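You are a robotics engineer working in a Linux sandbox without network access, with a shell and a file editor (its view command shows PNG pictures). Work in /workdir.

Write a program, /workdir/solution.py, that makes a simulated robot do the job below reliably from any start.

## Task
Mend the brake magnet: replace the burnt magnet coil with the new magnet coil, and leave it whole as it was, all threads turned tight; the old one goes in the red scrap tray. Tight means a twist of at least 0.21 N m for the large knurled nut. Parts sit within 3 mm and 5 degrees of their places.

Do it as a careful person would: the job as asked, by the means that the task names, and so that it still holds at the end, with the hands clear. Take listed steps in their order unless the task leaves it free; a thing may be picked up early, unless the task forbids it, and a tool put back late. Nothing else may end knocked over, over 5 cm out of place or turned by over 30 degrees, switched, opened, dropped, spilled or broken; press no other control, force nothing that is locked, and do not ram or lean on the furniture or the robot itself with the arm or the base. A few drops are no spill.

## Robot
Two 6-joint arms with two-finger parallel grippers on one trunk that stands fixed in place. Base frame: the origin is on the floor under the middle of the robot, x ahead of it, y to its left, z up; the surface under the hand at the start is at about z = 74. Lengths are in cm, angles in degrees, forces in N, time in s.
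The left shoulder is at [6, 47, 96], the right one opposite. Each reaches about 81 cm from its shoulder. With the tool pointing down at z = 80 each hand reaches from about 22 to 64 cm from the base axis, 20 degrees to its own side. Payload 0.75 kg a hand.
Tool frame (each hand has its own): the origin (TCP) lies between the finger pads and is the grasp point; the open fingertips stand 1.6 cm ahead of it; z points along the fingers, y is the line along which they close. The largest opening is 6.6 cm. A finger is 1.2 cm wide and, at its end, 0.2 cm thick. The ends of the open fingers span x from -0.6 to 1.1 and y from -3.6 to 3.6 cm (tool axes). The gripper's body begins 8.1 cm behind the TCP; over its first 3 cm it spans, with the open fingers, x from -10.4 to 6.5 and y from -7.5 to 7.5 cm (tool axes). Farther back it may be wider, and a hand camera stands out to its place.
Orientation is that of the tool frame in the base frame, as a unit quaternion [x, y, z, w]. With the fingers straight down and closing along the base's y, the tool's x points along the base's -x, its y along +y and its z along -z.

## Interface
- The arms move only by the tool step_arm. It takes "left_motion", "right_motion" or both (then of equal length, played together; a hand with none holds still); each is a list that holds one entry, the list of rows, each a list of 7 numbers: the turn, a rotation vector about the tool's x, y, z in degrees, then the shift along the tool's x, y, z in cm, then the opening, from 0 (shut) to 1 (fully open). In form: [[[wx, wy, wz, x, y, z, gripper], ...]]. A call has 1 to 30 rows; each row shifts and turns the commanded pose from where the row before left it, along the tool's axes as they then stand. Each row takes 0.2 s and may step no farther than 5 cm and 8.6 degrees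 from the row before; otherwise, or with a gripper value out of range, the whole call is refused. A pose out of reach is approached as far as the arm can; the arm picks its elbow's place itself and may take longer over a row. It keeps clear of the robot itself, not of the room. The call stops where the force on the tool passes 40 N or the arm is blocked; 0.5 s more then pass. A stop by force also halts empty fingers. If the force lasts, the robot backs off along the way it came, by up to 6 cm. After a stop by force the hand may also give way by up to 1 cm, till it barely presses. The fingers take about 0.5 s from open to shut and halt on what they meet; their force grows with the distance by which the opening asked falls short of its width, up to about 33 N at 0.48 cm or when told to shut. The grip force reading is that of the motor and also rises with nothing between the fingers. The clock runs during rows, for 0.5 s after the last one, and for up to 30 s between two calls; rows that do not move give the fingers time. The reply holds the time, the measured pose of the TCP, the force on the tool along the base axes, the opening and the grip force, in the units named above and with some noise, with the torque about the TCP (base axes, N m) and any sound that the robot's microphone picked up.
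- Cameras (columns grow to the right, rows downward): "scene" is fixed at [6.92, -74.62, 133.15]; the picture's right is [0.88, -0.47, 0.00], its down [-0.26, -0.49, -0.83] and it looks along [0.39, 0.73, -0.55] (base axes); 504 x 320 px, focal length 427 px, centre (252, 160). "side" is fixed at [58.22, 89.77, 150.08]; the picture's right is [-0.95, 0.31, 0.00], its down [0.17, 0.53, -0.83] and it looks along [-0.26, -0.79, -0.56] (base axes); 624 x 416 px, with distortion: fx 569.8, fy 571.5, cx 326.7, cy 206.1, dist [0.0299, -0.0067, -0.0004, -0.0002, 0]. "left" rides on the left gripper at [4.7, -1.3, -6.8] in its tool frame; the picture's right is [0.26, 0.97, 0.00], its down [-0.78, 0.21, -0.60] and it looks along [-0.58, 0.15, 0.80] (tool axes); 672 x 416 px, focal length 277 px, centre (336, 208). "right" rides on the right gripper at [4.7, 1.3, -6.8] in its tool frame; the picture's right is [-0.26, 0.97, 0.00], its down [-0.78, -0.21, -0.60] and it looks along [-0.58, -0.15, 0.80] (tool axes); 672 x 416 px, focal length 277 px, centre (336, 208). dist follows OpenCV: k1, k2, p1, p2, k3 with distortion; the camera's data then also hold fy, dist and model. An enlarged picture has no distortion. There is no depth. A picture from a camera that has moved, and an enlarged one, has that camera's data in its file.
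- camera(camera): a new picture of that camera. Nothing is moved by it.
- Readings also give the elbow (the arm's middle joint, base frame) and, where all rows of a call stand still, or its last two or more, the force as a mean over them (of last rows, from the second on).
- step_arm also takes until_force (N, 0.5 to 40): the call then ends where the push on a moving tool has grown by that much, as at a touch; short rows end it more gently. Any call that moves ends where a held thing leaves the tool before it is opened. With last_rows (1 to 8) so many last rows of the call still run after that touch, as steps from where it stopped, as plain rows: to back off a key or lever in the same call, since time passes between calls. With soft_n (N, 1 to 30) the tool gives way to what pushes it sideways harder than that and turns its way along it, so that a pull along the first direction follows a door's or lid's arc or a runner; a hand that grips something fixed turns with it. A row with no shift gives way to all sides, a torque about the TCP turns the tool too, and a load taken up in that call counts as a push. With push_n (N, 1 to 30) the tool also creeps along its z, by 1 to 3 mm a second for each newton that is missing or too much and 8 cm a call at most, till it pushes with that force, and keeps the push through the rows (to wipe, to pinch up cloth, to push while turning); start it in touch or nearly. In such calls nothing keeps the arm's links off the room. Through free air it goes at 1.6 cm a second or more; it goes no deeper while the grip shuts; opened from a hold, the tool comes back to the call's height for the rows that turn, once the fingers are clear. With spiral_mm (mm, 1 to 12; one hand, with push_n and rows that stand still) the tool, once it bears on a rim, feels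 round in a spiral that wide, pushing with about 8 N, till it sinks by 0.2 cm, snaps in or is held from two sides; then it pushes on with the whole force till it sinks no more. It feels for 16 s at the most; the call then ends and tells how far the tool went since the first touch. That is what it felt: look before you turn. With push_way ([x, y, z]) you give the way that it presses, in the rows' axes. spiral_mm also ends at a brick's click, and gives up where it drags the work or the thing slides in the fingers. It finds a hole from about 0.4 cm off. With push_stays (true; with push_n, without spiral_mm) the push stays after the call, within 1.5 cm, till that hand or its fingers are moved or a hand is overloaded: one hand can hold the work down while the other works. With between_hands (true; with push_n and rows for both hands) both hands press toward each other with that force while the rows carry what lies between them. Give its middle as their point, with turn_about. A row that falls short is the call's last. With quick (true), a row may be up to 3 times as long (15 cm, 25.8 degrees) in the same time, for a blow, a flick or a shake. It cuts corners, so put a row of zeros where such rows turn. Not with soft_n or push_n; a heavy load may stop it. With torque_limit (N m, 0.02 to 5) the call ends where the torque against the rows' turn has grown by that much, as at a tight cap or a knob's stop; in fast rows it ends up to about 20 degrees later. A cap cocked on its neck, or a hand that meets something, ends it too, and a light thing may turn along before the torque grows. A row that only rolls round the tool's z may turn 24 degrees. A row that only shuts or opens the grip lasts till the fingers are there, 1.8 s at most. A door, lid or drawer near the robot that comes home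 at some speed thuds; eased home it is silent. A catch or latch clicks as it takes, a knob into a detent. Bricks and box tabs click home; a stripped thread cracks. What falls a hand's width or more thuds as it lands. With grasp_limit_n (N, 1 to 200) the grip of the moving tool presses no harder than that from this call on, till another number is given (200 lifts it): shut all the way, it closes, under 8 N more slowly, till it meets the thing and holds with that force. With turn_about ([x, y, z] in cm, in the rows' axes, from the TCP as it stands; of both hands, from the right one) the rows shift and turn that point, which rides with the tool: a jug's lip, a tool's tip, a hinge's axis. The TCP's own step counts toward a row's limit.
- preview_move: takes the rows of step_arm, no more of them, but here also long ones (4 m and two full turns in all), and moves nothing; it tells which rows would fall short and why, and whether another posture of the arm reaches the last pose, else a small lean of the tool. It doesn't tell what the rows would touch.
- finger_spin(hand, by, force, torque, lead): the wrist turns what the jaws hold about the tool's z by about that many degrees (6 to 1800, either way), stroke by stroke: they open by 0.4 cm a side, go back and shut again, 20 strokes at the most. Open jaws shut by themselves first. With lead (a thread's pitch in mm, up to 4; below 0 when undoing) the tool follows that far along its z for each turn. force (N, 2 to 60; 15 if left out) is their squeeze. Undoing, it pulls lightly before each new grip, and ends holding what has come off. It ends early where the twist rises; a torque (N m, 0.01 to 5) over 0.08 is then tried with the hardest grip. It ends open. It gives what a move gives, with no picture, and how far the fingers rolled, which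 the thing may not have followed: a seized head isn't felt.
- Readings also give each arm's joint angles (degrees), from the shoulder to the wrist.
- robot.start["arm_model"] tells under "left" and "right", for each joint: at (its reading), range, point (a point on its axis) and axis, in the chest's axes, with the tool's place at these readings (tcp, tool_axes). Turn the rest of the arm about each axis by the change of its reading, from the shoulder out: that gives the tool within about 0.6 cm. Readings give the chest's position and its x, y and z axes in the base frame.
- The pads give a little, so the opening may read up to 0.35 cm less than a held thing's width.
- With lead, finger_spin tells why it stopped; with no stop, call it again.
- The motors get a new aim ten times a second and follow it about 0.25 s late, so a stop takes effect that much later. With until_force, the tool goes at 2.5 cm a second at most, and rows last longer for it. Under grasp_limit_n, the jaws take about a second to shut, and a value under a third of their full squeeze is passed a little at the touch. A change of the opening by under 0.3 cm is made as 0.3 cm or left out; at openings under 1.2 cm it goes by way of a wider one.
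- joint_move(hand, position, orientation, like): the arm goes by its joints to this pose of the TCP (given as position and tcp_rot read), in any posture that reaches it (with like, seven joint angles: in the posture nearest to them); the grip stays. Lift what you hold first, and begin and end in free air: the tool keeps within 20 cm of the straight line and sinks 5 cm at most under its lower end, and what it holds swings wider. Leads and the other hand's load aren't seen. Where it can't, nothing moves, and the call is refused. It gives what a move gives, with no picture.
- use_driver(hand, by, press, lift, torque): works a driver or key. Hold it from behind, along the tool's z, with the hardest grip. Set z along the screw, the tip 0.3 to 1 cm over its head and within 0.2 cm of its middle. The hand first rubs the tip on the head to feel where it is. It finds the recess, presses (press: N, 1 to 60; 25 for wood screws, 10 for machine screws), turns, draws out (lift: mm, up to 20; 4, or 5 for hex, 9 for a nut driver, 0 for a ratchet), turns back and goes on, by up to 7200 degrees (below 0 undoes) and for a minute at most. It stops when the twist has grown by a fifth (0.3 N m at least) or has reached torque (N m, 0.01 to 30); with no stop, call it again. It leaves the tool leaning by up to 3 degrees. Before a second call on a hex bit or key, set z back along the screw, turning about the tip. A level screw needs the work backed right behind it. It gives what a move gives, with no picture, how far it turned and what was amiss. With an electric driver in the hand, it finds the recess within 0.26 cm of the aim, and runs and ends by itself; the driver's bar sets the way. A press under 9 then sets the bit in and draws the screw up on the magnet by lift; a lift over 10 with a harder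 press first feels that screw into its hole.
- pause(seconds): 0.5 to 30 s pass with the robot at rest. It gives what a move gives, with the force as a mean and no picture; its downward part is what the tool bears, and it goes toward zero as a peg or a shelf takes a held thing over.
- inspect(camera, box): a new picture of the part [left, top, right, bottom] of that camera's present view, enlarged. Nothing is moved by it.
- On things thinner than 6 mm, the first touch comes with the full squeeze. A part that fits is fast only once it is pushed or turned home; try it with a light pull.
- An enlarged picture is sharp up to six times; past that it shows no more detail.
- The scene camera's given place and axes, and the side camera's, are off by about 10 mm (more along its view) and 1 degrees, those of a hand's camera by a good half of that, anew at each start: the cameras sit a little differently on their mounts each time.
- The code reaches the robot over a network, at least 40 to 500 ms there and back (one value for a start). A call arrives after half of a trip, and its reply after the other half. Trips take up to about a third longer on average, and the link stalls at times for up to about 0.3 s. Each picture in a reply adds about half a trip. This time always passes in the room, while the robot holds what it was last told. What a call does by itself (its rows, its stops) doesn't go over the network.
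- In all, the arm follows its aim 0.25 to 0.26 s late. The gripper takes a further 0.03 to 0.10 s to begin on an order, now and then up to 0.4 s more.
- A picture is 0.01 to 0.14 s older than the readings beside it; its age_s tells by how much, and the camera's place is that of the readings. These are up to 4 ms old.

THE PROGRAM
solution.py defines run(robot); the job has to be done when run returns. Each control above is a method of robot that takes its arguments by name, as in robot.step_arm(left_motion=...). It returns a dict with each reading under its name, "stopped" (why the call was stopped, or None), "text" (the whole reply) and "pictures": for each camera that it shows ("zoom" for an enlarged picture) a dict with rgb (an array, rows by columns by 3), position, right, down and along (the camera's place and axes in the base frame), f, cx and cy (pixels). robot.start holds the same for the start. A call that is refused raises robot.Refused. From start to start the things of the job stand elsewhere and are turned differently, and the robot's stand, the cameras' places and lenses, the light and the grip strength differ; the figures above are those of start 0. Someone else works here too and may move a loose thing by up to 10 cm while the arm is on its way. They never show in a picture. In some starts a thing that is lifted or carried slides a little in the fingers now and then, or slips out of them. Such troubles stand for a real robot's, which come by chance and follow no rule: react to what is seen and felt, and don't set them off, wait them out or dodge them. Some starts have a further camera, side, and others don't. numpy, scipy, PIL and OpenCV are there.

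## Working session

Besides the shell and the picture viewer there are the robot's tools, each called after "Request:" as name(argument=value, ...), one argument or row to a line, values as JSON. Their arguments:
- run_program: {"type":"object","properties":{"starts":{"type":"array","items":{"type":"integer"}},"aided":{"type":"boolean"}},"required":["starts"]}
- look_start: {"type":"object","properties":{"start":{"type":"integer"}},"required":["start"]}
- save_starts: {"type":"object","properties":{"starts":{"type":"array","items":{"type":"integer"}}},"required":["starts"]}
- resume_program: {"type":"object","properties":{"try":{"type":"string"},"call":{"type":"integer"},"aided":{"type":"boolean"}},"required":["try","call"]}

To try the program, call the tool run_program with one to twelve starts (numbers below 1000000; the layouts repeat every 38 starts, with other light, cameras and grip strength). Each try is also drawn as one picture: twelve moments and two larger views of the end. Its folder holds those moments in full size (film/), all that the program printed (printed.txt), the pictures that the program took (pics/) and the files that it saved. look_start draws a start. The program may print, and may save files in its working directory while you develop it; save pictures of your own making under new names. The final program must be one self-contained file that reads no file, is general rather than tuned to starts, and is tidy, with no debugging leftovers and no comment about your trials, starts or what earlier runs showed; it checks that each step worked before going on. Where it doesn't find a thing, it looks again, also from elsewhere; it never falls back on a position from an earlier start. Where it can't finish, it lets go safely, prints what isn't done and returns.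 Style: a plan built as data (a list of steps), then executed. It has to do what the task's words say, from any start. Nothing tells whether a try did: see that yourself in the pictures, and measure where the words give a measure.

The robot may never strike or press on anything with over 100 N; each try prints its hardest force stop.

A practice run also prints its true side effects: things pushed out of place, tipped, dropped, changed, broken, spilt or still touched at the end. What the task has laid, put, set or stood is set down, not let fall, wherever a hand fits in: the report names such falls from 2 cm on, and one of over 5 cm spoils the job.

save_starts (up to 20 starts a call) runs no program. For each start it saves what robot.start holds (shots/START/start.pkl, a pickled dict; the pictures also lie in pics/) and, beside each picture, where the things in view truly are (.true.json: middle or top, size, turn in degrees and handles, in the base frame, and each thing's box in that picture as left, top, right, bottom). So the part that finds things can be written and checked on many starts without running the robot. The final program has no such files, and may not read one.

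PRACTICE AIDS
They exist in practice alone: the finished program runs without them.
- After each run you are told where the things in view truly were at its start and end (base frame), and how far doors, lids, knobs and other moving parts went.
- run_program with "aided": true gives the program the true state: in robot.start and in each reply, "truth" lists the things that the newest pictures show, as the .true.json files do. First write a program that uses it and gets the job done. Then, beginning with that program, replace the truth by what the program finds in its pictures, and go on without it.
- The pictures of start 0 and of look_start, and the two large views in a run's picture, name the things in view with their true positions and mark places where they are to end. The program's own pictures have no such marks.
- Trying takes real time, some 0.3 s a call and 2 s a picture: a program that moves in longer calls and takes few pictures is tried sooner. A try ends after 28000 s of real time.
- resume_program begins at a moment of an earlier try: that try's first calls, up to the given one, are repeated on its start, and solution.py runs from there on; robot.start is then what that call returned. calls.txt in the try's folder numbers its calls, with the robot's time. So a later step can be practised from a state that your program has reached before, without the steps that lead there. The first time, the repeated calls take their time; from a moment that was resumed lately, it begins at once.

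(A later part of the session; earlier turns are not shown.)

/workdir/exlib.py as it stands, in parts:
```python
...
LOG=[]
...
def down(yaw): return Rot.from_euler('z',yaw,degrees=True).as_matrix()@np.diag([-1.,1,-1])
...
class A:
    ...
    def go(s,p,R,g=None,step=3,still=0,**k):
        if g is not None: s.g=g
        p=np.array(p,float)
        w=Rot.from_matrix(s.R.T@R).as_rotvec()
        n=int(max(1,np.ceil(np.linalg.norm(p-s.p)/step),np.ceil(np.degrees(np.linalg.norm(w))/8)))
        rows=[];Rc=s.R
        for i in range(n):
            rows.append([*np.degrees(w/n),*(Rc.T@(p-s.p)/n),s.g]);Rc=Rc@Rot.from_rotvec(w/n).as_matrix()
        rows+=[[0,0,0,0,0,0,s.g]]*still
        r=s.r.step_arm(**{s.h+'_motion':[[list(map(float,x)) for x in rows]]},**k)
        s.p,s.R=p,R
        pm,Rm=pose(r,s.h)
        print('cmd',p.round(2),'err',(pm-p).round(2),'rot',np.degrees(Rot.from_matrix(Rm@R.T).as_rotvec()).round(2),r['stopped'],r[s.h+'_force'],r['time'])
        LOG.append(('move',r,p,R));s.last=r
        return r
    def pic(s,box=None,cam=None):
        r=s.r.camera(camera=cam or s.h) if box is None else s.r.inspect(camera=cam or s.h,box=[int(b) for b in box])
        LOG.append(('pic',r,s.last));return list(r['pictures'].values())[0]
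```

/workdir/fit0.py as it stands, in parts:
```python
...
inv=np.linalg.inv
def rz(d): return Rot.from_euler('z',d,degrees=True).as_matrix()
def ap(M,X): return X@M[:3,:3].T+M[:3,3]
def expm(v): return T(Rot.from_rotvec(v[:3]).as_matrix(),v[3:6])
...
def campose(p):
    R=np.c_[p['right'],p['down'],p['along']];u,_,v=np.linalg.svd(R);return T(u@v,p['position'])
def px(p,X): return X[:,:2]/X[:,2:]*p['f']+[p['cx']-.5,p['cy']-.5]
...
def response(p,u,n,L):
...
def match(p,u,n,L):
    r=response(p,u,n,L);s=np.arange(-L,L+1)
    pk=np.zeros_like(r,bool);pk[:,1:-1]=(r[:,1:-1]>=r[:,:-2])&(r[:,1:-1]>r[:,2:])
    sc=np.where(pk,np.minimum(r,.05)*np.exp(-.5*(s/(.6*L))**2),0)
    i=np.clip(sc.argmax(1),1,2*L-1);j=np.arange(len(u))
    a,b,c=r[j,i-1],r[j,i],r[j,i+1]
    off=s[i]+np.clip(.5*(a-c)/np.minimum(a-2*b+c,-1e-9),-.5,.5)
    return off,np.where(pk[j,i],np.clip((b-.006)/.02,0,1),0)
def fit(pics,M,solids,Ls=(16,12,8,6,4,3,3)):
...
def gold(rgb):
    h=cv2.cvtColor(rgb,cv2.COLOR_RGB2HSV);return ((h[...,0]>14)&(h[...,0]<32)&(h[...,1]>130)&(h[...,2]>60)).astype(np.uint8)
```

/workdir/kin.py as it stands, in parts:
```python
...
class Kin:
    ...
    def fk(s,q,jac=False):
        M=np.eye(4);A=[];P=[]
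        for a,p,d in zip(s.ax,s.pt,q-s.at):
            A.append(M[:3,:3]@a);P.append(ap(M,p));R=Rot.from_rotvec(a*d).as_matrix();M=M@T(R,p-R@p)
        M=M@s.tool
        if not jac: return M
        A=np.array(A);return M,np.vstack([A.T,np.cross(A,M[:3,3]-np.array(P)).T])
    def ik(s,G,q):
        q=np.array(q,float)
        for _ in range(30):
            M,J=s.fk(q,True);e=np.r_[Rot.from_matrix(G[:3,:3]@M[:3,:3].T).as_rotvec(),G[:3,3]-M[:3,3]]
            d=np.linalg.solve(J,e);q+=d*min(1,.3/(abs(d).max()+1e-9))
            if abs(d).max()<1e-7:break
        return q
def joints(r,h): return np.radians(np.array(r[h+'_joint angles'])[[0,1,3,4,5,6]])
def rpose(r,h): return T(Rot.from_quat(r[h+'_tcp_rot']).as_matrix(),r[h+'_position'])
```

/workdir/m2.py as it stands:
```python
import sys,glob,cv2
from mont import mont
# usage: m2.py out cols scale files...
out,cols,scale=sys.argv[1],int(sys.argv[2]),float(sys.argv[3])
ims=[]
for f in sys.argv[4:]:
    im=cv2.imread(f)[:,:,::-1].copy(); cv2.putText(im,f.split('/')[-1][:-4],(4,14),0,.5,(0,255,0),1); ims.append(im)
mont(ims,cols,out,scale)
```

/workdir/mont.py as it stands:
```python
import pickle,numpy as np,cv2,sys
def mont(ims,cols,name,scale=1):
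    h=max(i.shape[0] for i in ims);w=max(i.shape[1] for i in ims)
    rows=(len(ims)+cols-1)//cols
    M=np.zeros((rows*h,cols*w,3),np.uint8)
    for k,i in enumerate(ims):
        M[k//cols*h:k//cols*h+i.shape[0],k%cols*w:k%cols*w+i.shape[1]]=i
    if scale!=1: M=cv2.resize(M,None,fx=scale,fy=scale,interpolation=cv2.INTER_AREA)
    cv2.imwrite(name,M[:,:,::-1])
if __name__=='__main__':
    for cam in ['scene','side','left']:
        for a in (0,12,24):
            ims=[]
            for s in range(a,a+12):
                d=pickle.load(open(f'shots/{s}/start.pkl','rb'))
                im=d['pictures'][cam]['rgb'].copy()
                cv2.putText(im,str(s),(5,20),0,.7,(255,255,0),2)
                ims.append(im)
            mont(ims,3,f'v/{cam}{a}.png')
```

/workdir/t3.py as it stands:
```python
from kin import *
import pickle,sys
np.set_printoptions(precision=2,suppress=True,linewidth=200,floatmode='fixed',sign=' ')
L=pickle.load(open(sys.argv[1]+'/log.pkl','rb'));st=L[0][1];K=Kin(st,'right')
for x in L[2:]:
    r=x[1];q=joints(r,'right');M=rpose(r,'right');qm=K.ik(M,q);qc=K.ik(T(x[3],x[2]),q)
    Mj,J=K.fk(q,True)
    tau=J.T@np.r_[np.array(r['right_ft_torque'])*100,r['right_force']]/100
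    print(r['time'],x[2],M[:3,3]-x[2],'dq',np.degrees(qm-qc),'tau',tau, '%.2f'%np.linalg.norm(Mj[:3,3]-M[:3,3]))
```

```bash
cd /workdir; python3 t3.py $(ls -d runs/* | tail -1)
```

```text
4.2 [37.00 -9.50 92.00] [-0.25 -0.51 -0.08] dq [-0.08 -0.65  1.25 -0.20 -0.01 -0.14] tau [ 0.39  0.69  2.55  0.18  1.83 -0.00] 0.04
5.0 [37.00 -9.50 92.00] [-0.22 -0.47 -0.11] dq [-0.08 -0.54  1.12 -0.20  0.01 -0.03] tau [-0.18  0.72  2.80 -0.00  2.01 -0.00] 0.05
5.9 [37.00 -9.50 92.00] [-0.20 -0.46 -0.11] dq [-0.08 -0.61  1.23 -0.21 -0.20 -0.03] tau [-0.05  0.11  2.19  0.01  1.82 -0.04] 0.05
6.7 [37.00 -9.50 92.00] [-0.19 -0.45 -0.10] dq [-0.08 -0.58  1.18 -0.21 -0.17 -0.03] tau [ 0.22  0.64  2.44  0.18  1.81  0.02] 0.08
7.5 [37.00 -9.50 92.00] [-0.18 -0.44 -0.10] dq [-0.08 -0.56  1.13 -0.21 -0.15 -0.03] tau [-0.03  0.34  2.15  0.10  1.66  0.02] 0.06
8.3 [37.00 -9.50 92.00] [-0.17 -0.43 -0.10] dq [-0.09 -0.53  1.08 -0.21 -0.13 -0.03] tau [-0.04  0.18  1.81  0.04  1.49 -0.02] 0.06
9.3 [37.00 -9.50 96.00] [-0.09 -0.31 -1.46] dq [-0.08  1.08  1.06 -0.17 -0.50 -0.05] tau [-0.14  2.14  0.90 -0.01 -0.45 -0.02] 0.05
10.9 [37.00 -9.50 96.00] [-0.08 -0.29 -1.29] dq [-0.04  1.01  0.85 -0.26 -0.29  0.11] tau [-0.45  1.59  0.12 -0.15 -0.85 -0.00] 0.08
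12.5 [37.00 -9.50 96.00] [-0.08 -0.28 -1.24] dq [-0.06  0.94  0.86 -0.19 -0.32 -0.03] tau [ 0.16  1.05 -0.41  0.15 -1.01  0.04] 0.04
14.1 [37.00 -9.50 96.00] [-0.08 -0.26 -1.21] dq [-0.01  0.91  0.86 -0.28 -0.35  0.03] tau [ 0.20  1.18 -0.14  0.17 -0.84  0.07] 0.02
14.9 [37.00 -9.50 96.00] [-0.08 -0.25 -1.19] dq [-0.00  0.92  0.80 -0.28 -0.31  0.04] tau [-0.30  1.28 -0.15 -0.05 -0.89  0.01] 0.04
15.8 [37.00 -9.50 96.00] [-0.08 -0.25 -1.17] dq [-0.00  0.91  0.77 -0.28 -0.28  0.04] tau [-0.12  1.44  0.10  0.00 -0.76 -0.04] 0.03
16.6 [37.00 -9.50 96.00] [-0.09 -0.23 -1.14] dq [-0.01  0.85  0.81 -0.20 -0.34  0.02] tau [ 0.27  1.17 -0.27  0.18 -0.91  0.04] 0.05
19.4 [37.00 -9.50 96.00] [-0.07 -0.21 -1.06] dq [ 0.02  0.83  0.69 -0.29 -0.27  0.07] tau [-0.30  0.86 -0.49 -0.09 -0.95 -0.01] 0.05
22.2 [37.00 -9.50 96.00] [-0.09 -0.23 -0.99] dq [ 0.03  0.75  0.69 -0.29 -0.19  0.07] tau [-0.10  0.59 -0.49 -0.04 -0.78 -0.01] 0.05
25.2 [37.00 -9.50 92.00] [ 0.07 -0.08  0.17] dq [ 0.02 -0.21  0.02 -0.35  0.06  0.10] tau [-0.10 -1.22 -0.84  0.02  0.06  0.03] 0.06
28.2 [37.00 -9.50 96.00] [ 0.00 -0.14 -1.13] dq [ 0.00  1.31  0.04 -0.26  0.22  0.04] tau [ 0.61  2.30  1.03  0.28 -0.43 -0.01] 0.07
31.6 [37.00 -9.50 92.00] [ 0.16  0.04  0.42] dq [ 0.02 -0.04 -0.77 -0.35  0.67  0.11] tau [-0.42 -0.91 -0.62 -0.13  0.06  0.04] 0.03
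32.4 [37.00 -9.50 91.80] [ 0.20  0.09  0.34] dq [ 0.02  0.13 -0.89 -0.35  0.63  0.11] tau [ 0.24 -1.45 -1.15  0.16 -0.08  0.04] 0.06
33.2 [37.00 -9.50 91.60] [ 0.15  0.03  0.37] dq [ 0.03 -0.05 -0.65 -0.35  0.57  0.11] tau [-0.20 -1.01 -0.66 -0.04  0.11 -0.00] 0.03
34.0 [37.00 -9.50 91.40] [ 0.19  0.05  0.32] dq [ 0.00  0.06 -0.73 -0.35  0.54  0.09] tau [-0.29 -0.83 -0.67 -0.10  0.02  0.03] 0.05
34.8 [37.00 -9.50 91.20] [ 0.15  0.01  0.29] dq [ 0.01 -0.04 -0.50 -0.35  0.41  0.10] tau [-0.32 -1.04 -0.70 -0.09  0.08  0.01] 0.04
35.6 [37.00 -9.50 91.00] [ 0.16  0.06  0.32] dq [ 0.04  0.03 -0.68 -0.35  0.52  0.13] tau [-0.07 -1.84 -1.04 -0.02  0.18 -0.01] 0.04
36.5 [37.00 -9.50 90.80] [ 0.21  0.06  0.35] dq [-0.01  0.07 -0.81 -0.35  0.61  0.09] tau [ 0.40 -1.56 -1.03  0.19  0.04  0.02] 0.03
37.3 [37.00 -9.50 90.60] [ 0.19  0.10  0.35] dq [ 0.08  0.05 -0.78 -0.44  0.53  0.20] tau [ 0.33 -1.27 -0.97  0.14 -0.04  0.03] 0.05
38.1 [37.00 -9.50 90.40] [ 0.16  0.02  0.31] dq [ 0.01 -0.04 -0.55 -0.35  0.46  0.11] tau [ 0.49 -1.60 -1.21  0.20 -0.05  0.03] 0.06
38.9 [37.00 -9.50 90.60] [ 0.16  0.01  0.09] dq [ 0.00  0.07 -0.30 -0.35  0.10  0.10] tau [ 0.33 -0.28  0.64  0.13  0.59 -0.01] 0.04
39.7 [37.00 -9.50 90.80] [ 0.13 -0.02 -0.11] dq [ 0.03  0.28 -0.25 -0.41  0.09  0.15] tau [-0.07 -0.05  1.09  0.03  0.74  0.04] 0.06
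40.5 [37.00 -9.50 91.00] [ 0.03 -0.10 -0.30] dq [ 0.01  0.41 -0.10 -0.29  0.20  0.09] tau [ 0.21  1.04  2.23  0.11  1.11 -0.04] 0.03
41.3 [37.00 -9.50 91.20] [ 0.06 -0.12 -0.43] dq [-0.03  0.49  0.02 -0.29 -0.00  0.05] tau [ 0.23  1.11  2.37  0.10  1.19 -0.04] 0.03
42.1 [37.00 -9.50 91.40] [ 0.00 -0.14 -0.56] dq [ 0.00  0.57  0.15 -0.27 -0.05  0.08] tau [-0.43  1.40  2.23 -0.16  0.96  0.01] 0.04
42.9 [37.00 -9.50 91.60] [-0.03 -0.17 -0.72] dq [ 0.03  0.74  0.18 -0.33  0.00  0.12] tau [-0.18  1.20  1.76 -0.08  0.70  0.00] 0.06
43.8 [37.00 -9.50 91.80] [-0.01 -0.17 -0.79] dq [ 0.01  0.91  0.03 -0.31  0.14  0.09] tau [-0.24  1.26  1.79 -0.05  0.67 -0.01] 0.02
44.6 [37.00 -9.50 92.00] [-0.02 -0.18 -0.90] dq [ 0.01  0.94  0.20 -0.31 -0.06  0.09] tau [ 0.16  1.31  1.41  0.13  0.33  0.04] 0.02
45.4 [37.00 -9.50 92.20] [ 0.01 -0.17 -0.90] dq [-0.01  0.99  0.13 -0.31 -0.02  0.07] tau [-0.13  1.68  1.57  0.00  0.32  0.01] 0.05
46.2 [37.00 -9.50 92.40] [ 0.00 -0.19 -1.06] dq [ 0.01  1.08  0.28 -0.39 -0.19  0.11] tau [ 0.41  1.71  1.44  0.21  0.17  0.00] 0.03
47.0 [37.00 -9.50 92.60] [-0.02 -0.21 -1.15] dq [ 0.01  1.18  0.30 -0.37 -0.14  0.10] tau [-0.43  1.35  1.04 -0.18  0.00 -0.02] 0.04
47.8 [37.00 -9.50 92.80] [-0.05 -0.23 -1.17] dq [ 0.01  1.22  0.26 -0.36  0.01  0.10] tau [ 0.20  1.58  1.00  0.06 -0.09  0.00] 0.03
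48.7 [37.00 -9.50 93.00] [-0.07 -0.24 -1.33] dq [ 0.03  1.26  0.52 -0.35 -0.28  0.11] tau [ 0.07  1.30  0.04  0.03 -0.76 -0.01] 0.03
49.5 [37.00 -9.50 93.20] [-0.05 -0.21 -1.32] dq [-0.01  1.36  0.32 -0.26 -0.12  0.06] tau [ 0.05  1.77  1.00  0.05 -0.21 -0.01] 0.04
50.5 [37.20 -9.50 93.20] [-0.17 -0.12 -1.13] dq [ 0.21  1.08  0.41 -0.37 -0.16  0.30] tau [ 0.05  1.49  1.14  0.01  0.05  0.01] 0.03
51.3 [37.40 -9.50 93.20] [-0.08 -0.08 -0.82] dq [ 0.11  0.87  0.16 -0.24 -0.03  0.16] tau [ 0.03  1.58  1.90  0.01  0.65 -0.02] 0.07
52.1 [37.60 -9.50 93.20] [-0.21 -0.05 -0.70] dq [ 0.28  0.63  0.32 -0.33 -0.03  0.24] tau [ 0.37  1.55  1.91  0.17  0.62  0.03] 0.06
53.0 [37.80 -9.50 93.20] [-0.10 -0.05 -0.42] dq [ 0.17  0.34  0.24 -0.29 -0.08  0.23] tau [-0.07  1.16  2.60  0.01  1.41  0.02] 0.08
53.8 [38.00 -9.50 93.20] [-0.23 -0.03 -0.25] dq [ 0.30  0.01  0.48 -0.30 -0.14  0.36] tau [ 0.33  0.52  2.41  0.14  1.55  0.03] 0.03
54.5 [38.20 -9.50 93.20] [-0.14 -0.02 -0.11] dq [ 0.20 -0.10  0.39 -0.24 -0.19  0.25] tau [-0.11  0.56  2.63 -0.01  1.74  0.00] 0.06
55.3 [38.00 -9.50 93.20] [ 0.06 -0.02 -0.11] dq [ 0.03  0.17 -0.07 -0.24  0.00  0.08] tau [-0.21  0.61  0.89 -0.06  0.33  0.02] 0.05
56.1 [37.80 -9.50 93.20] [ 0.26 -0.03 -0.13] dq [-0.13  0.50 -0.58 -0.32  0.27 -0.06] tau [-0.29 -0.81 -1.22 -0.15 -0.55 -0.01] 0.04
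57.0 [37.60 -9.50 93.20] [ 0.27 -0.19 -0.46] dq [-0.27  0.76 -0.37 -0.28  0.28 -0.10] tau [ 0.18 -1.31 -2.29  0.05 -1.07 -0.01] 0.05
57.8 [37.40 -9.50 93.20] [ 0.27 -0.19 -0.66] dq [-0.26  1.15 -0.62 -0.32  0.56 -0.07] tau [ 0.00 -1.06 -2.68 -0.04 -1.52 -0.04] 0.05
58.6 [37.20 -9.50 93.20] [ 0.20 -0.13 -0.82] dq [-0.12  1.28 -0.54 -0.39  0.43  0.08] tau [-0.03 -0.40 -2.78 -0.01 -1.90  0.02] 0.03
59.4 [37.00 -9.50 93.20] [ 0.16 -0.14 -1.13] dq [-0.14  1.54 -0.34 -0.28  0.22 -0.07] tau [ 0.25  0.01 -3.08  0.08 -2.38 -0.02] 0.04
```

```bash
cd /workdir; cat exlib.py > solution.py; cat >> solution.py <<'E'
def run(robot):
    LOG.append(('start',{k:v for k,v in robot.start.items() if k!='pictures'}))
    T={t['name']:t for t in robot.start['truth']}
    c=np.array(T['large knurled nut']['centre'])
    h,o=('right','left') if c[1]<0 else ('left','right');sg=1 if h=='right' else -1
    a=A(robot,h);l=A(robot,o)
    l.go([28,30*sg,104],down(0))
    a.go([c[0],c[1],100],down(0))
    for y in (0,-30,-60,0,30,60,90,120,60,0):
        a.go([c[0],c[1],91],down(y*sg));a.pic()
    for d,y in (([-6,0,0],0),([-4,-8,3],0),([0,-10,0],45),([-8,6,4],0),([-8,-10,6],0),([0,0,6],0),([0,0,-3],0),([0,0,0],0),([0,.5,0],0),([0,0,0],0),([0,-.5,0],0),([0,0,0],0),([.7,0,0],0),([0,0,0],0)):
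        a.go(np.array([c[0],c[1],91])+np.array(d)*[1,sg,1],down(y*sg));a.pic()
    a.go([c[0],c[1]-8*sg,100],down(0))
    R=Rot.from_euler('y',-50,degrees=True).as_matrix()@down(0)
    R=Rot.from_euler('z',35*sg,degrees=True).as_matrix()@R
    a.go([c[0],c[1]-8*sg,115],R)
    for g in (1,.75,.5,.25,0):
        a.go(a.p,a.R,g=g,still=4);a.pic();a.pic([168,80,504,288])
    pickle.dump(LOG,open('log.pkl','wb'))
E
sed -i "s/^        print('cmd'/        0 and print('cmd'/" solution.py
```

```text
(no output)
```

Request:
run_program(
  starts=[3,14,26],
  aided=true,
)

```text
start 3: the program ran to its end; ended at 56 s after 67 calls; force stops 0; side effects: none; picture: runs/006_start3/film.png
truly, at the start (base frame, cm): brake magnet frame middle [37.0, -9.5, 78.7], turned -83.0 degrees; new magnet coil middle [43.4, -26.6, 76.5], turned -94.0 degrees; yoke plate middle [38.5, -9.3, 81.8], turned -83.0 degrees; large knurled nut middle [37.0, -9.5, 83.4], turned -83.0 degrees; burnt magnet coil middle [37.0, -9.5, 78.7], turned -83.0 degrees; scrap top [39.5, 17.0, 74.4], turned -90.0 degrees; red scrap tray middle [39.5, 17.0, 75.5], turned -90.0 degrees; leaflet middle [58.8, -7.5, 87.3], turned -89.0 degrees
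truly, at the end (base frame, cm): brake magnet frame middle [37.0, -9.5, 78.7], turned -83.0 degrees; new magnet coil middle [43.4, -26.6, 76.5], turned -94.0 degrees; yoke plate middle [38.5, -9.3, 81.8], turned -83.0 degrees; large knurled nut middle [37.0, -9.5, 83.4], turned -83.0 degrees; burnt magnet coil middle [37.0, -9.5, 78.7], turned -83.0 degrees; scrap top [39.5, 17.0, 74.4], turned -90.0 degrees; red scrap tray middle [39.5, 17.0, 75.5], turned -90.0 degrees; leaflet middle [58.8, -7.5, 87.3], turned -89.0 degrees

start 14: the program ran to its end; ended at 60 s after 67 calls; force stops 0; side effects: none; picture: runs/006_start14/film.png
truly, at the start (base frame, cm): brake magnet frame middle [36.6, 13.6, 78.7], turned -109.0 degrees; new magnet coil middle [32.3, -9.0, 76.5], turned -114.0 degrees; yoke plate middle [38.1, 13.1, 81.8], turned -109.0 degrees; large knurled nut middle [36.6, 13.6, 83.4], turned -109.0 degrees; burnt magnet coil middle [36.6, 13.6, 78.7], turned -109.0 degrees; scrap top [34.5, 32.0, 74.4], turned -90.0 degrees; leaflet middle [56.2, 6.3, 87.3], turned -89.0 degrees; red scrap tray middle [34.5, 32.0, 75.5], turned -90.0 degrees
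truly, at the end (base frame, cm): brake magnet frame middle [36.6, 13.6, 78.7], turned -109.0 degrees; new magnet coil middle [32.3, -9.0, 76.5], turned -114.0 degrees; yoke plate middle [38.1, 13.1, 81.8], turned -109.0 degrees; large knurled nut middle [36.6, 13.6, 83.4], turned -109.0 degrees; burnt magnet coil middle [36.6, 13.6, 78.7], turned -109.0 degrees; scrap top [34.5, 32.0, 74.4], turned -90.0 degrees; magnet wire reel middle [58.5, -41.0, 79.8], turned 0.0 degrees; leaflet middle [56.2, 6.3, 87.3], turned -89.0 degrees; red scrap tray middle [34.5, 32.0, 75.5], turned -90.0 degrees

start 26: the program ran to its end; ended at 57 s after 67 calls; force stops 0; side effects: none; picture: runs/006_start26/film.png
truly, at the start (base frame, cm): brake magnet frame middle [34.8, -13.0, 78.7], turned -125.0 degrees; new magnet coil middle [33.3, -34.0, 76.5], turned -2.0 degrees; yoke plate middle [36.1, -13.9, 81.8], turned -125.0 degrees; large knurled nut middle [34.8, -13.0, 83.4], turned -125.0 degrees; burnt magnet coil middle [34.8, -13.0, 78.7], turned -125.0 degrees; scrap top [39.5, 17.0, 74.4], turned -90.0 degrees; red scrap tray middle [39.5, 17.0, 75.5], turned -90.0 degrees; leaflet middle [58.9, -1.5, 87.3], turned -94.0 degrees
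truly, at the end (base frame, cm): brake magnet frame middle [34.8, -13.0, 78.7], turned -125.0 degrees; new magnet coil middle [33.3, -34.0, 76.5], turned -2.0 degrees; yoke plate middle [36.1, -13.9, 81.8], turned -125.0 degrees; large knurled nut middle [34.8, -13.0, 83.4], turned -125.0 degrees; burnt magnet coil middle [34.8, -13.0, 78.7], turned -125.0 degrees; scrap top [39.5, 17.0, 74.4], turned -90.0 degrees; red scrap tray middle [39.5, 17.0, 75.5], turned -90.0 degrees; leaflet middle [58.9, -1.5, 87.3], turned -94.0 degrees
```

```bash
cd /workdir; ls runs; P=$(ls -d runs/*start3 | tail -1)/pics; python3 m2.py v/a.png 2 1 $(ls $P/*.png | tail -10 | sed -n '1p;2p;6p;10p')
```

```text
003_start0
004_start3
005_start3
006_start14
006_start26
006_start3
```

View /workdir/v/a.png

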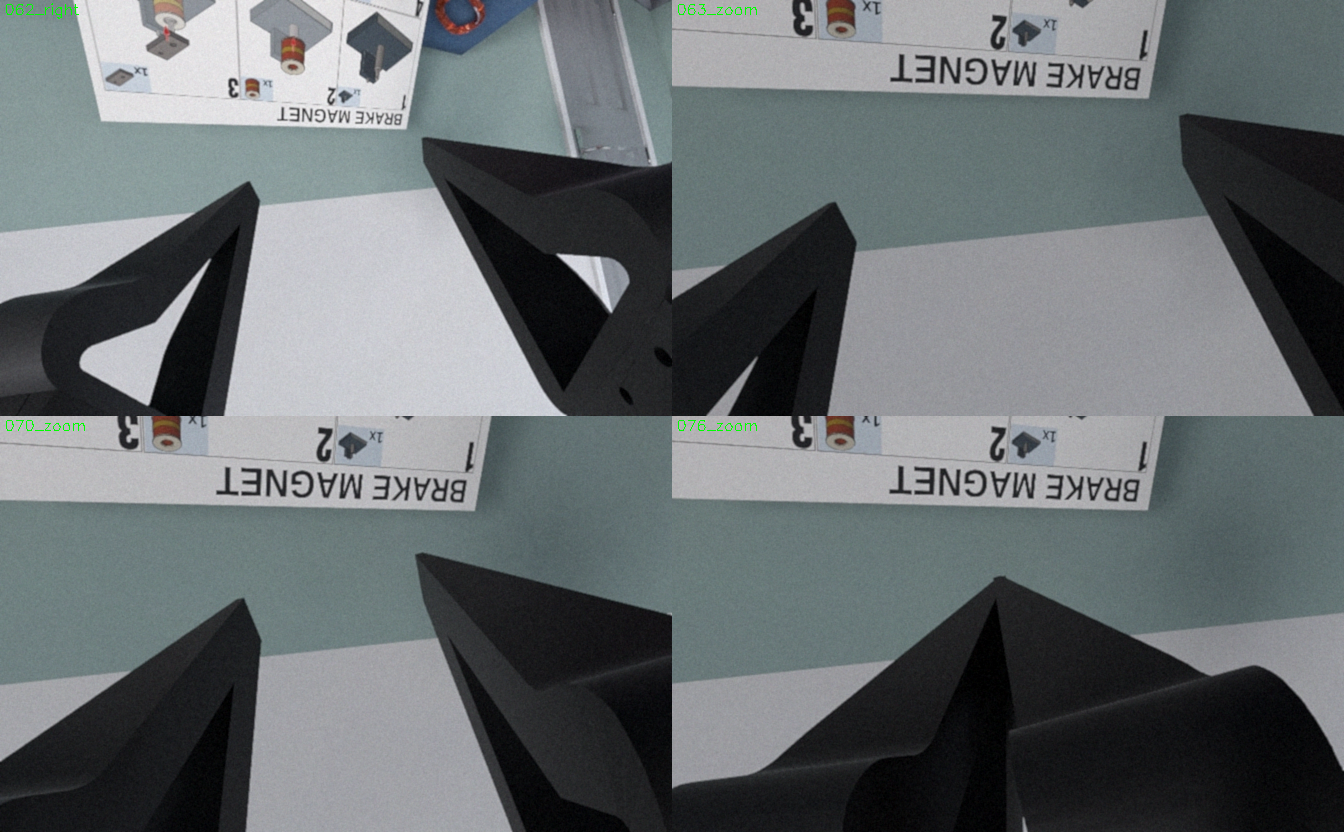

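```bash
cd /workdir; cat > t4.py <<'E'
from kin import *
import pickle,sys
from scipy.optimize import least_squares
np.set_printoptions(precision=2,suppress=True,linewidth=200,floatmode='fixed',sign=' ')
G=[('box',-5.5,5.5,-6.47,6.47,0,2.2),('box',3.45,4.85,-2.25,2.25,2.2,7.35),('cyl',0,0,2.56,2.2,2.5),('cyl',0,0,2.42,2.5,6.95),('cyl',0,0,2.56,6.95,7.25),('box',-2.19,5.29,-2,2,7.38,8.41),('cyl',0,0,.94,8.41,9.28),('cyl',0,0,1.57,9.28,10.42),('ring',0,0,.5,10.42)]
rng=np.random.default_rng(0)
OUT={}
for run in sys.argv[1:]:
    L=pickle.load(open(f'runs/{run}/log.pkl','rb'));st=L[0][1]
    t={x['name']:x for x in st['truth']}['brake magnet frame'];W=T(rz(t['yaw']+90),t['centre'][:2]+[74])
    h='right' if t['centre'][1]<0 else 'left';K=Kin(st,h);E=None;D=[]
    for x in [x for x in L if x[0]=='pic'][:24]:
        p=list(x[1]['pictures'].values())[0];C=campose(p);M=inv(C if E is None else E@C)@W
        n,lab,s_,ce=cv2.connectedComponentsWithStats(gold(p['rgb']))
        X=ap(M,np.array([[0,0,10.3]]));u=px(p,X)[0]
        k=min((k for k in range(1,n) if s_[k,4]>100),key=lambda k:np.linalg.norm(ce[k]-u))
        a=X[0]/np.linalg.norm(X);b=np.r_[(ce[k]-[p['cx'],p['cy']])/p['f'],1];b/=np.linalg.norm(b)
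        if np.linalg.norm(ce[k]-u)<40: M=T(Rot.from_rotvec(np.cross(a,b)).as_matrix())@M
        N=T(p=(0,0,10));res=[fit([p],M@N@expm(rng.normal(size=6)*[.04,.04,.03,0,0,.5]*(i>0))@inv(N),G,(10,8,6,4,3,2)) for i in range(10 if E is None else 4)]
        M,q,rms=max(res,key=lambda r:r[1]);Ct=W@inv(M)
        if q>.6:E=Ct@inv(C)
        D.append((C,Ct,joints(x[2],h),q))
    # nominal mount
    Xn=inv(K.fk(K.ik(rpose(x[2],h),D[-1][2])))@D[-1][0]
    qs=[K.ik(C@inv(Xn),q) for C,Ct,q,_ in D];good=[i for i,d in enumerate(D) if d[3]>.6]
    def r(v,idx=good):
        o=[]
        for i in idx:
            P=K.fk(qs[i]+v[:6])@Xn@expm(v[6:12]);Q=D[i][1];Wc=T(p=W[:3,3])@expm(np.r_[0,0,v[12:16]])@T(p=-W[:3,3]);Q=Wc@Q
            o.append(np.r_[np.degrees(Rot.from_matrix(Q[:3,:3]@P[:3,:3].T).as_rotvec()),(Q[:3,3]-P[:3,3])])
        return np.array(o)
    s=least_squares(lambda v:np.r_[(r(v)/[.15,.15,.15,.04,.04,.04]).ravel(),v[:6]/.06,v[6:9]/.012,v[9:12]/.5,v[12]/.005,v[13:]/.04],np.zeros(16));v=s.x
    print(run,'dq',np.degrees(v[:6]),'mount rot',np.degrees(v[6:9]),'pos(tool)',Xn[:3,:3]@v[9:12],v[12:]);print(Xn[:3,3])
    for i,e in enumerate(r(v,range(len(D)))):
        Ht=D[i][1]@inv(Xn@expm(v[6:12]))
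        print(i,'%.2f'%D[i][3],e,'dq',np.degrees(K.ik(Ht,qs[i])-qs[i]))
    OUT[run]=(Xn,v,D)
pickle.dump(OUT,open('d4.pkl','wb'))
E
time python3 t4.py 006_start3 006_start14 006_start26
```

```text
006_start3 dq [-0.06  0.08 -0.37 -0.08 -0.13 -2.53] mount rot [-0.07  0.67  0.40] pos(tool) [ 0.64  0.00 -0.86] [ 0.01 -0.02 -0.03 -0.00]
[ 4.88  1.25 -6.80]
0 0.84 [ 0.02  0.04 -0.06  0.01  0.01 -0.00] dq [-0.07  0.16 -0.50 -0.04 -0.07 -2.17]
1 0.74 [-0.03  0.02 -0.07 -0.01 -0.02 -0.02] dq [-0.05  0.11 -0.39 -0.08 -0.09 -2.14]
2 0.82 [ 0.01 -0.03  0.08 -0.04  0.00 -0.00] dq [-0.01  0.11 -0.41 -0.10 -0.14 -2.24]
3 0.82 [-0.06 -0.02  0.05 -0.01  0.04 -0.03] dq [ 0.01  0.24 -0.59 -0.13 -0.02 -2.19]
4 0.87 [-0.04 -0.31  0.26 -0.10 -0.01  0.01] dq [ 0.13 -0.07 -0.20 -0.35 -0.31 -2.22]
5 0.76 [-0.02  0.10  0.06  0.02 -0.00  0.01] dq [-0.08  0.21 -0.59 -0.01  0.05 -2.31]
6 0.80 [ 0.01  0.10  0.05  0.02  0.01 -0.00] dq [-0.08  0.21 -0.58  0.01  0.02 -2.31]
7 0.83 [ 0.03  0.00  0.02  0.02 -0.00  0.01] dq [-0.08  0.16 -0.52 -0.06 -0.06 -2.25]
8 0.75 [-0.03  0.02  0.19 -0.02  0.00 -0.02] dq [-0.00  0.14 -0.43 -0.08 -0.09 -2.35]
9 0.83 [-0.05 -0.03 -0.01 -0.03  0.01 -0.01] dq [-0.00  0.13 -0.44 -0.14 -0.08 -2.14]
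10 0.80 [ 0.05  0.12 -0.29  0.05  0.01  0.04] dq [-0.12  0.21 -0.63  0.07  0.04 -2.04]
11 0.41 [ 1.49 -0.54  0.05  0.64 -0.51 -0.49] dq [-1.33 -0.01  0.71  0.60 -2.57 -3.77]
12 0.36 [-0.82  4.43  0.88  0.16  0.84  0.80] dq [ 0.16  2.42 -4.69  2.40  5.71 -3.76]
13 0.75 [ 0.24  0.08 -0.12  0.16 -0.08  0.14] dq [-0.32  0.14 -0.71  0.11 -0.02 -2.38]
14 0.59 [-0.61  2.21  0.17  1.15  0.30  0.51] dq [-1.40  2.48 -4.05  1.22  3.07 -4.09]
15 0.76 [ 0.05  0.09 -0.15  0.10 -0.03 -0.03] dq [-0.20  0.22 -0.52  0.02 -0.10 -2.21]
16 0.83 [-0.03 -0.01  0.03 -0.06  0.02 -0.00] dq [ 0.03  0.11 -0.42 -0.11 -0.08 -2.15]
17 0.82 [-0.09  0.05  0.00  0.00  0.04 -0.03] dq [-0.02  0.27 -0.63 -0.09  0.05 -2.18]
18 0.83 [ 0.02 -0.04 -0.05 -0.00 -0.01 -0.00] dq [-0.06  0.10 -0.40 -0.09 -0.15 -2.16]
19 0.84 [ 0.01 -0.05 -0.01 -0.03 -0.00 -0.00] dq [-0.02  0.09 -0.39 -0.10 -0.15 -2.16]
20 0.85 [-0.02 -0.03  0.02 -0.02  0.00 -0.01] dq [-0.02  0.13 -0.44 -0.11 -0.11 -2.19]
21 0.84 [-0.04 -0.00  0.07 -0.01  0.00 -0.02] dq [-0.02  0.17 -0.49 -0.10 -0.07 -2.25]
22 0.82 [-0.05  0.02 -0.04 -0.01  0.03 -0.02] dq [-0.02  0.19 -0.52 -0.10 -0.03 -2.13]
23 0.83 [ 0.00 -0.03 -0.04 -0.03  0.02 -0.01] dq [-0.01  0.12 -0.42 -0.10 -0.12 -2.11]
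006_start14 dq [-0.09 -0.81  1.32  2.17 -2.53 -3.50] mount rot [ 0.03 -0.11  0.09] pos(tool) [ 0.02 -0.02 -1.16] [-0.00  0.03 -0.03 -0.00]
[ 4.78 -1.21 -6.82]
0 0.89 [ 0.08  0.04  0.04  0.02 -0.02 -0.03] dq [-0.08 -0.80  1.36  2.14 -2.50 -3.26]
1 0.75 [ 0.06  0.05  0.00  0.00  0.02  0.00] dq [-0.11 -0.89  1.43  2.17 -2.49 -3.32]
2 0.80 [-0.14 -0.01 -0.09 -0.03  0.07  0.04] dq [-0.15 -1.06  1.65  2.27 -2.72 -3.50]
3 0.90 [ 0.09  0.07 -0.01  0.03  0.00 -0.01] dq [-0.11 -0.81  1.34  2.15 -2.44 -3.34]
4 0.90 [-0.13 -0.32  0.14 -0.10  0.02 -0.08] dq [ 0.02 -1.14  1.95  2.01 -3.15 -3.03]
5 0.82 [-0.04 -0.07 -0.27 -0.02  0.03 -0.02] dq [-0.06 -0.98  1.61  2.15 -2.73 -3.55]
6 0.80 [ 0.04  0.05 -0.40  0.04 -0.00  0.01] dq [-0.09 -0.84  1.36  2.19 -2.47 -3.72]
7 0.84 [ 0.10  0.14 -0.13  0.01 -0.03  0.03] dq [-0.07 -0.82  1.27  2.21 -2.31 -3.44]
8 0.81 [ 0.01 -0.05 -0.24 -0.01  0.02 -0.03] dq [-0.06 -0.91  1.52  2.13 -2.66 -3.51]
9 0.89 [ 0.05  0.04  0.03 -0.01  0.01 -0.01] dq [-0.09 -0.88  1.46  2.16 -2.55 -3.28]
10 0.81 [ 0.09 -0.19  0.18 -0.01 -0.16 -0.04] dq [ 0.13 -0.68  1.15  1.93 -2.54 -2.81]
11 0.75 [-0.01  0.04 -0.19  0.06 -0.02  0.11] dq [-0.09 -0.85  1.15  2.21 -2.30 -3.51]
12 0.46 [ 0.45 -3.82  0.50 -1.92 -0.39 -0.15] dq [ 3.14 -4.04  5.63 -1.27 -6.31  1.99]
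13 0.78 [-0.55  0.17  0.20  0.03  0.07  0.08] dq [-0.28 -1.13  1.72  2.60 -3.00 -3.42]
14 0.53 [-1.86  3.32 -0.86  1.85  0.98  0.28] dq [-4.71  0.84 -0.47  6.06 -0.90 -9.98]
15 0.87 [ 0.06  0.14  0.01  0.04 -0.00 -0.02] dq [-0.14 -0.78  1.32  2.24 -2.43 -3.37]
16 0.88 [ 0.02 -0.01  0.04 -0.03  0.02 -0.04] dq [-0.07 -0.91  1.56  2.14 -2.66 -3.26]
17 0.92 [ 0.03 -0.01  0.10 -0.02 -0.00  0.00] dq [-0.07 -0.92  1.49  2.14 -2.58 -3.18]
18 0.90 [ 0.09  0.03  0.03 -0.01 -0.01 -0.01] dq [-0.07 -0.85  1.41  2.13 -2.49 -3.25]
19 0.91 [ 0.05  0.05 -0.00  0.02  0.00  0.01] dq [-0.11 -0.85  1.37  2.18 -2.48 -3.34]
20 0.90 [ 0.01 -0.06  0.20 -0.03 -0.01  0.01] dq [-0.05 -0.96  1.51  2.11 -2.62 -3.06]
21 0.90 [ 0.09  0.02  0.10  0.01 -0.02 -0.00] dq [-0.07 -0.84  1.36  2.12 -2.48 -3.17]
22 0.87 [ 0.02  0.01  0.09  0.00  0.03  0.00] dq [-0.12 -0.94  1.52  2.16 -2.59 -3.26]
23 0.90 [ 0.01 -0.05  0.15 -0.02  0.01 -0.00] dq [-0.07 -0.96  1.55  2.12 -2.65 -3.13]
006_start26 dq [-1.53 -0.60  0.11  3.35  1.12 -0.56] mount rot [-0.02 -0.19 -0.09] pos(tool) [-0.86 -0.66  1.54] [-0.01 -0.03 -0.00  0.01]
[ 4.76  1.37 -6.80]
0 0.78 [-0.04 -0.08  0.01 -0.02  0.01  0.03] dq [-1.50 -0.57  0.01  3.25  1.21 -1.29]
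1 0.84 [-0.04 -0.20  0.07 -0.05  0.01 -0.01] dq [-1.44 -0.61  0.15  3.16  1.03 -1.26]
2 0.77 [ 0.51  0.39 -0.15  0.09 -0.11  0.04] dq [-1.93 -0.63  0.19  4.01  1.02 -1.84]
3 0.84 [-0.18 -0.23 -0.03 -0.06  0.07 -0.04] dq [-1.35 -0.50  0.02  3.03  1.11 -1.03]
4 0.74 [ 0.14  0.28 -0.05  0.04 -0.03  0.02] dq [-1.72 -0.49 -0.05  3.64  1.31 -1.58]
5 0.81 [ 0.01  0.21 -0.02  0.04  0.01  0.00] dq [-1.64 -0.41 -0.16  3.50  1.38 -1.48]
6 0.80 [ 0.05  0.15 -0.15  0.02 -0.01  0.03] dq [-1.65 -0.49 -0.09  3.49  1.32 -1.35]
7 0.91 [ 0.04 -0.07 -0.05 -0.01 -0.00  0.04] dq [-1.54 -0.59  0.04  3.31  1.14 -1.30]
8 0.81 [-0.04  0.21 -0.04  0.05  0.01  0.02] dq [-1.64 -0.39 -0.21  3.47  1.44 -1.44]
9 0.84 [-0.21 -0.26  0.00 -0.03  0.06 -0.05] dq [-1.37 -0.47 -0.03  2.98  1.13 -1.06]
10 0.82 [ 0.07  0.04  0.17  0.04 -0.02  0.03] dq [-1.70 -0.67  0.17  3.39  1.15 -1.71]
11 0.25 [ 1.85 -5.99 -7.38 -2.16 -0.25  1.51] dq [ 1.52 -8.11  5.58 -0.27 -2.54 10.36]
12 0.59 [-0.72 -0.01  0.27  0.14  0.19  0.07] dq [-1.34  0.19 -1.08  2.68  1.98 -1.09]
13 0.77 [ 0.45  0.31  0.17  0.07 -0.13  0.15] dq [-1.86 -1.10  0.66  3.83  0.90 -1.97]
14 0.45 [ 3.36 -4.94 -0.37 -2.17 -1.41 -1.42] dq [-0.02 -7.16  9.42  1.95 -7.50  0.64]
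15 0.87 [ 0.13  0.20  0.06  0.07 -0.05  0.02] dq [-1.75 -0.46 -0.07  3.56  1.27 -1.65]
16 0.81 [-0.24 -0.17 -0.04 -0.06  0.05 -0.02] dq [-1.36 -0.51 -0.01  3.02  1.23 -0.99]
17 0.78 [-0.16 -0.22  0.01 -0.06  0.04 -0.06] dq [-1.38 -0.54  0.11  3.03  1.05 -1.08]
18 0.83 [-0.24 -0.24 -0.07 -0.05  0.05 -0.06] dq [-1.35 -0.50  0.05  2.97  1.13 -0.97]
19 0.77 [ 0.10  0.14  0.06  0.01 -0.02 -0.00] dq [-1.63 -0.52  0.04  3.50  1.19 -1.56]
20 0.82 [ 0.14  0.22  0.17  0.04 -0.04 -0.01] dq [-1.70 -0.46 -0.04  3.58  1.24 -1.77]
21 0.81 [-0.09 -0.04 -0.01 -0.00  0.02 -0.04] dq [-1.51 -0.46 -0.02  3.23  1.19 -1.27]
22 0.83 [-0.19 -0.25 -0.04 -0.06  0.04 -0.05] dq [-1.36 -0.53  0.09  3.01  1.07 -1.02]
23 0.82 [-0.19 -0.20 -0.05 -0.04  0.04 -0.04] dq [-1.39 -0.51  0.03  3.04  1.14 -1.05]
real	0m28.944s
user	0m27.994s
sys	0m0.525s
```

```bash
cd /workdir; cat > t5.py <<'E'
from kin import *
import pickle,sys
from mont import mont
from scipy.optimize import least_squares
np.set_printoptions(precision=3,suppress=True,linewidth=200,floatmode='fixed',sign=' ')
# nominal mount over all starts
Xs={'left':[],'right':[]}
for s in range(38):
    d=pickle.load(open(f'shots/{s}/start.pkl','rb'))
    for h in Xs: Xs[h].append(inv(rpose(d,h))@campose(d['pictures'][h]))
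for h in Xs:
    a=np.array(Xs[h]);print(h,a.mean(0)[:3],a.std(0)[:3,3])
L=pickle.load(open('runs/006_start3/log.pkl','rb'))
P=[x for x in L if x[0]=='pic'][24:]
print([x[2]['right_gripper_width'] for x in P])
Xn,v,_=pickle.load(open('d4.pkl','rb'))['006_start3'];X=Xn@expm(v[6:12]);X[2,3]=Xn[2,3]
p=P[1][1]['pictures']['zoom'];w0=P[1][2]['right_gripper_width'];w1=P[5][2]['right_gripper_width']
for sg,a,b in ((-1,(163,203),(243,182)),(-1,(184,243),(261,224)),(1,(508,115),(416,138)),(1,(511,165),(424,187)),(1,(514,114),(423,137))):
    r=least_squares(lambda x:(px(p,ap(inv(X),np.array([x+[0,sg*w0/2,0],x+[0,sg*w1/2,0]])))-[a,b]).ravel(),np.array([0,0,1.]));print(sg,r.x,r.fun)
E
python3 t5.py
```

```text
left [[ 0.256 -0.776 -0.576  4.740]
 [ 0.967  0.206  0.153 -1.264]
 [-0.000 -0.596  0.803 -6.807]] [ 0.049  0.043  0.017]
right [[-0.256 -0.776 -0.577  4.725]
 [ 0.967 -0.206 -0.153  1.267]
 [ 0.000 -0.597  0.803 -6.785]] [ 0.119  0.061  0.117]
[6.61, 6.61, 5.01, 5.01, 3.3, 3.3, 1.71, 1.71, 0.0, 0.0]
-1 [ 0.905  0.007  2.506] [-0.166 -0.676  0.162  0.662]
-1 [-0.042  0.043  2.430] [-0.124 -0.532  0.121  0.521]
1 [ 0.941  0.045  2.534] [ 0.048  0.196 -0.049 -0.200]
1 [-0.064  0.018  2.487] [ 0.193  0.832 -0.198 -0.851]
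1 [ 0.870  0.178  2.655] [ 0.078  0.316 -0.079 -0.324]
```

```bash
cd /workdir; cat > t6.py <<'E'
from kin import *
import pickle,sys
from mont import mont
from scipy.optimize import least_squares
np.set_printoptions(precision=3,suppress=True,linewidth=200,floatmode='fixed',sign=' ')
def nominal(h):
    s=1 if h=='right' else -1
    R=np.array([[-.256*s,-.776,-.5765],[.967,-.206*s,-.153*s],[0,-.5965,.803]]);u,_,v=np.linalg.svd(R);return T(u@v,(4.73,1.265*s,-6.8))
D4=pickle.load(open('d4.pkl','rb'));S=[]
for run,dz in (('006_start3',-.9),('006_start14',None),('006_start26',None)):
    L=pickle.load(open(f'runs/{run}/log.pkl','rb'));h='left' if '14' in run else 'right'
    P=[(list(x[1]['pictures'].values())[0],x[2][h+'_gripper_width']) for x in L if x[0]=='pic'][24:32]
    Xn,v,_=D4[run];X=Xn@expm(v[6:12])
    S.append([P,X,X.copy()])
S[0][1][2,3]=-7.7
p=S[0][0][1][0];X=S[0][1]
def linefit(obs):
    def f(x):
        o=[]
        for sg,w,pts in obs:
            a,b=px(p,ap(inv(X),np.array([[x[0],sg*(w/2+x[1]),1.6],[x[2],sg*(w/2+x[3]),-1.4]])));n=(b-a)/np.linalg.norm(b-a)
            o+=[(np.array(q)-a)@[-n[1],n[0]] for q in pts]
        return o
    r=least_squares(f,[0,0,0,.1]);print(r.x,r.fun);return r.x
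far=linefit([(-1,6.61,[(184,243),(157,415)]),(-1,3.3,[(261,224),(246,415)]),(1,6.61,[(511,165),(642,415)]),(1,3.3,[(424,187),(525,415)])])
near=linefit([(-1,6.61,[(158,205),(0,308)]),(-1,3.3,[(240,183),(0,347)]),(1,6.61,[(514,114),(672,135)]),(1,3.3,[(423,137),(672,199)])])
F=np.r_[far,near,0.03,0.03,1.6]
def pts(F,w):
    o=[];d=[]
    for sg in (-1,1):
        for a,b,n,t0,t1 in (([F[0],F[1],1.6],[F[2],F[3],-1.4],24,.08,1),([F[4],F[5],1.6],[F[6],F[7],-1.4],24,.08,.8),([F[0],F[8],F[10]],[F[4],F[9],1.6],8,.2,.8)):
            a=(np.array(a)+[0,w/2,0])*[1,sg,1];b=(np.array(b)+[0,w/2,0])*[1,sg,1];t=np.linspace(t0,t1,n)[:,None];o.append(a+t*(b-a));d.append(np.tile(b-a,(n,1)))
    return np.vstack(o),np.vstack(d)
def norms(p,X,F,w):
    P,Dd=pts(F,w);u=px(p,ap(inv(X),P));t=px(p,ap(inv(X),P+.01*Dd))-u;t/=np.linalg.norm(t,axis=1)[:,None];return u,np.c_[-t[:,1],t[:,0]]
for s in S[1:]:
    best=[]
    p_,w=s[0][0]
    for dz in np.arange(-2,2,.05):
        X=T(p=(0,0,dz))@s[1];u,n=norms(p_,X,F,w);best.append((np.minimum(response(p_,u,n,2).max(1),.1).mean(),dz))
    print(max(best));s[1]=T(p=(0,0,max(best)[1]))@s[1]
for L in (8,6,4,3,3):
    obs=[]
    for i,s in enumerate(S):
        for p,w in s[0]:
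            u,n=norms(p,s[1],F,w);off,wt=match(p,u,n,L);wt=wt*((u[:,0]>5)&(u[:,0]<666)&(u[:,1]>5)&(u[:,1]<410));obs.append((i,p,w,n,(u*n).sum(1)+off,wt))
    def f(v):
        o=[((px(p,ap(inv(S[i][1]@expm(v[6*i:6*i+6])),pts(F+v[18:],w)[0]))*n).sum(1)-d)*wt for i,p,w,n,d,wt in obs]
        for i,s in enumerate(S):
            X=s[1]@expm(v[6*i:6*i+6]);o+=[(X[:2,3]-s[2][:2,3])/.01,Rot.from_matrix(X[:3,:3]@s[2][:3,:3].T).as_rotvec()/.002]
        o.append([(F[10]+v[28]-1.6)*100])
        return np.concatenate(o)
    r=least_squares(f,np.zeros(29),loss='soft_l1',f_scale=.5);v=r.x;F=F+v[18:]
    for i,s in enumerate(S): s[1]=s[1]@expm(v[6*i:6*i+6])
print(F,np.median(abs(r.fun)))
for s in S: print(s[1][:3,3],s[2][:3,3],np.degrees(Rot.from_matrix(s[1][:3,:3]@s[2][:3,:3].T).as_rotvec()))
ims=[]
for s in S:
    for k in (1,5):
        p,w=s[0][k];im=p['rgb'].copy()
        for q in norms(p,s[1],F,w)[0]: cv2.circle(im,tuple((q*16).astype(int)),14,(0,255,0),-1,cv2.LINE_AA,4)
        ims.append(im)
mont(ims,3,'v/a.png',.8)
E
python3 t6.py
```

```text
[-0.152  0.034 -1.698  0.531] [-0.314  2.229 -1.057 -1.149 -0.967  1.902  0.231 -1.585]
[ 0.712  0.618  1.296  1.986] [-0.015 -3.586 -0.788  1.504 -1.581 -3.501  1.440  1.295]
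(np.float32(0.10000002), np.float64(0.20000000000000195))
(np.float32(0.08924409), np.float64(-0.2999999999999985))
[-0.121 -0.008 -1.188  0.295  0.855  0.190  1.459  1.518 -0.006  0.001  1.598] 0.17412272676745744
[ 5.452  1.252 -7.674] [ 5.524  1.252 -7.654] [-0.024 -0.045  0.198]
[ 4.803 -1.274 -7.937] [ 4.802 -1.225 -7.980] [ 0.070 -0.023 -0.073]
[ 3.914  0.608 -5.551] [ 3.898  0.704 -5.263] [ 0.117  0.052  0.020]
```

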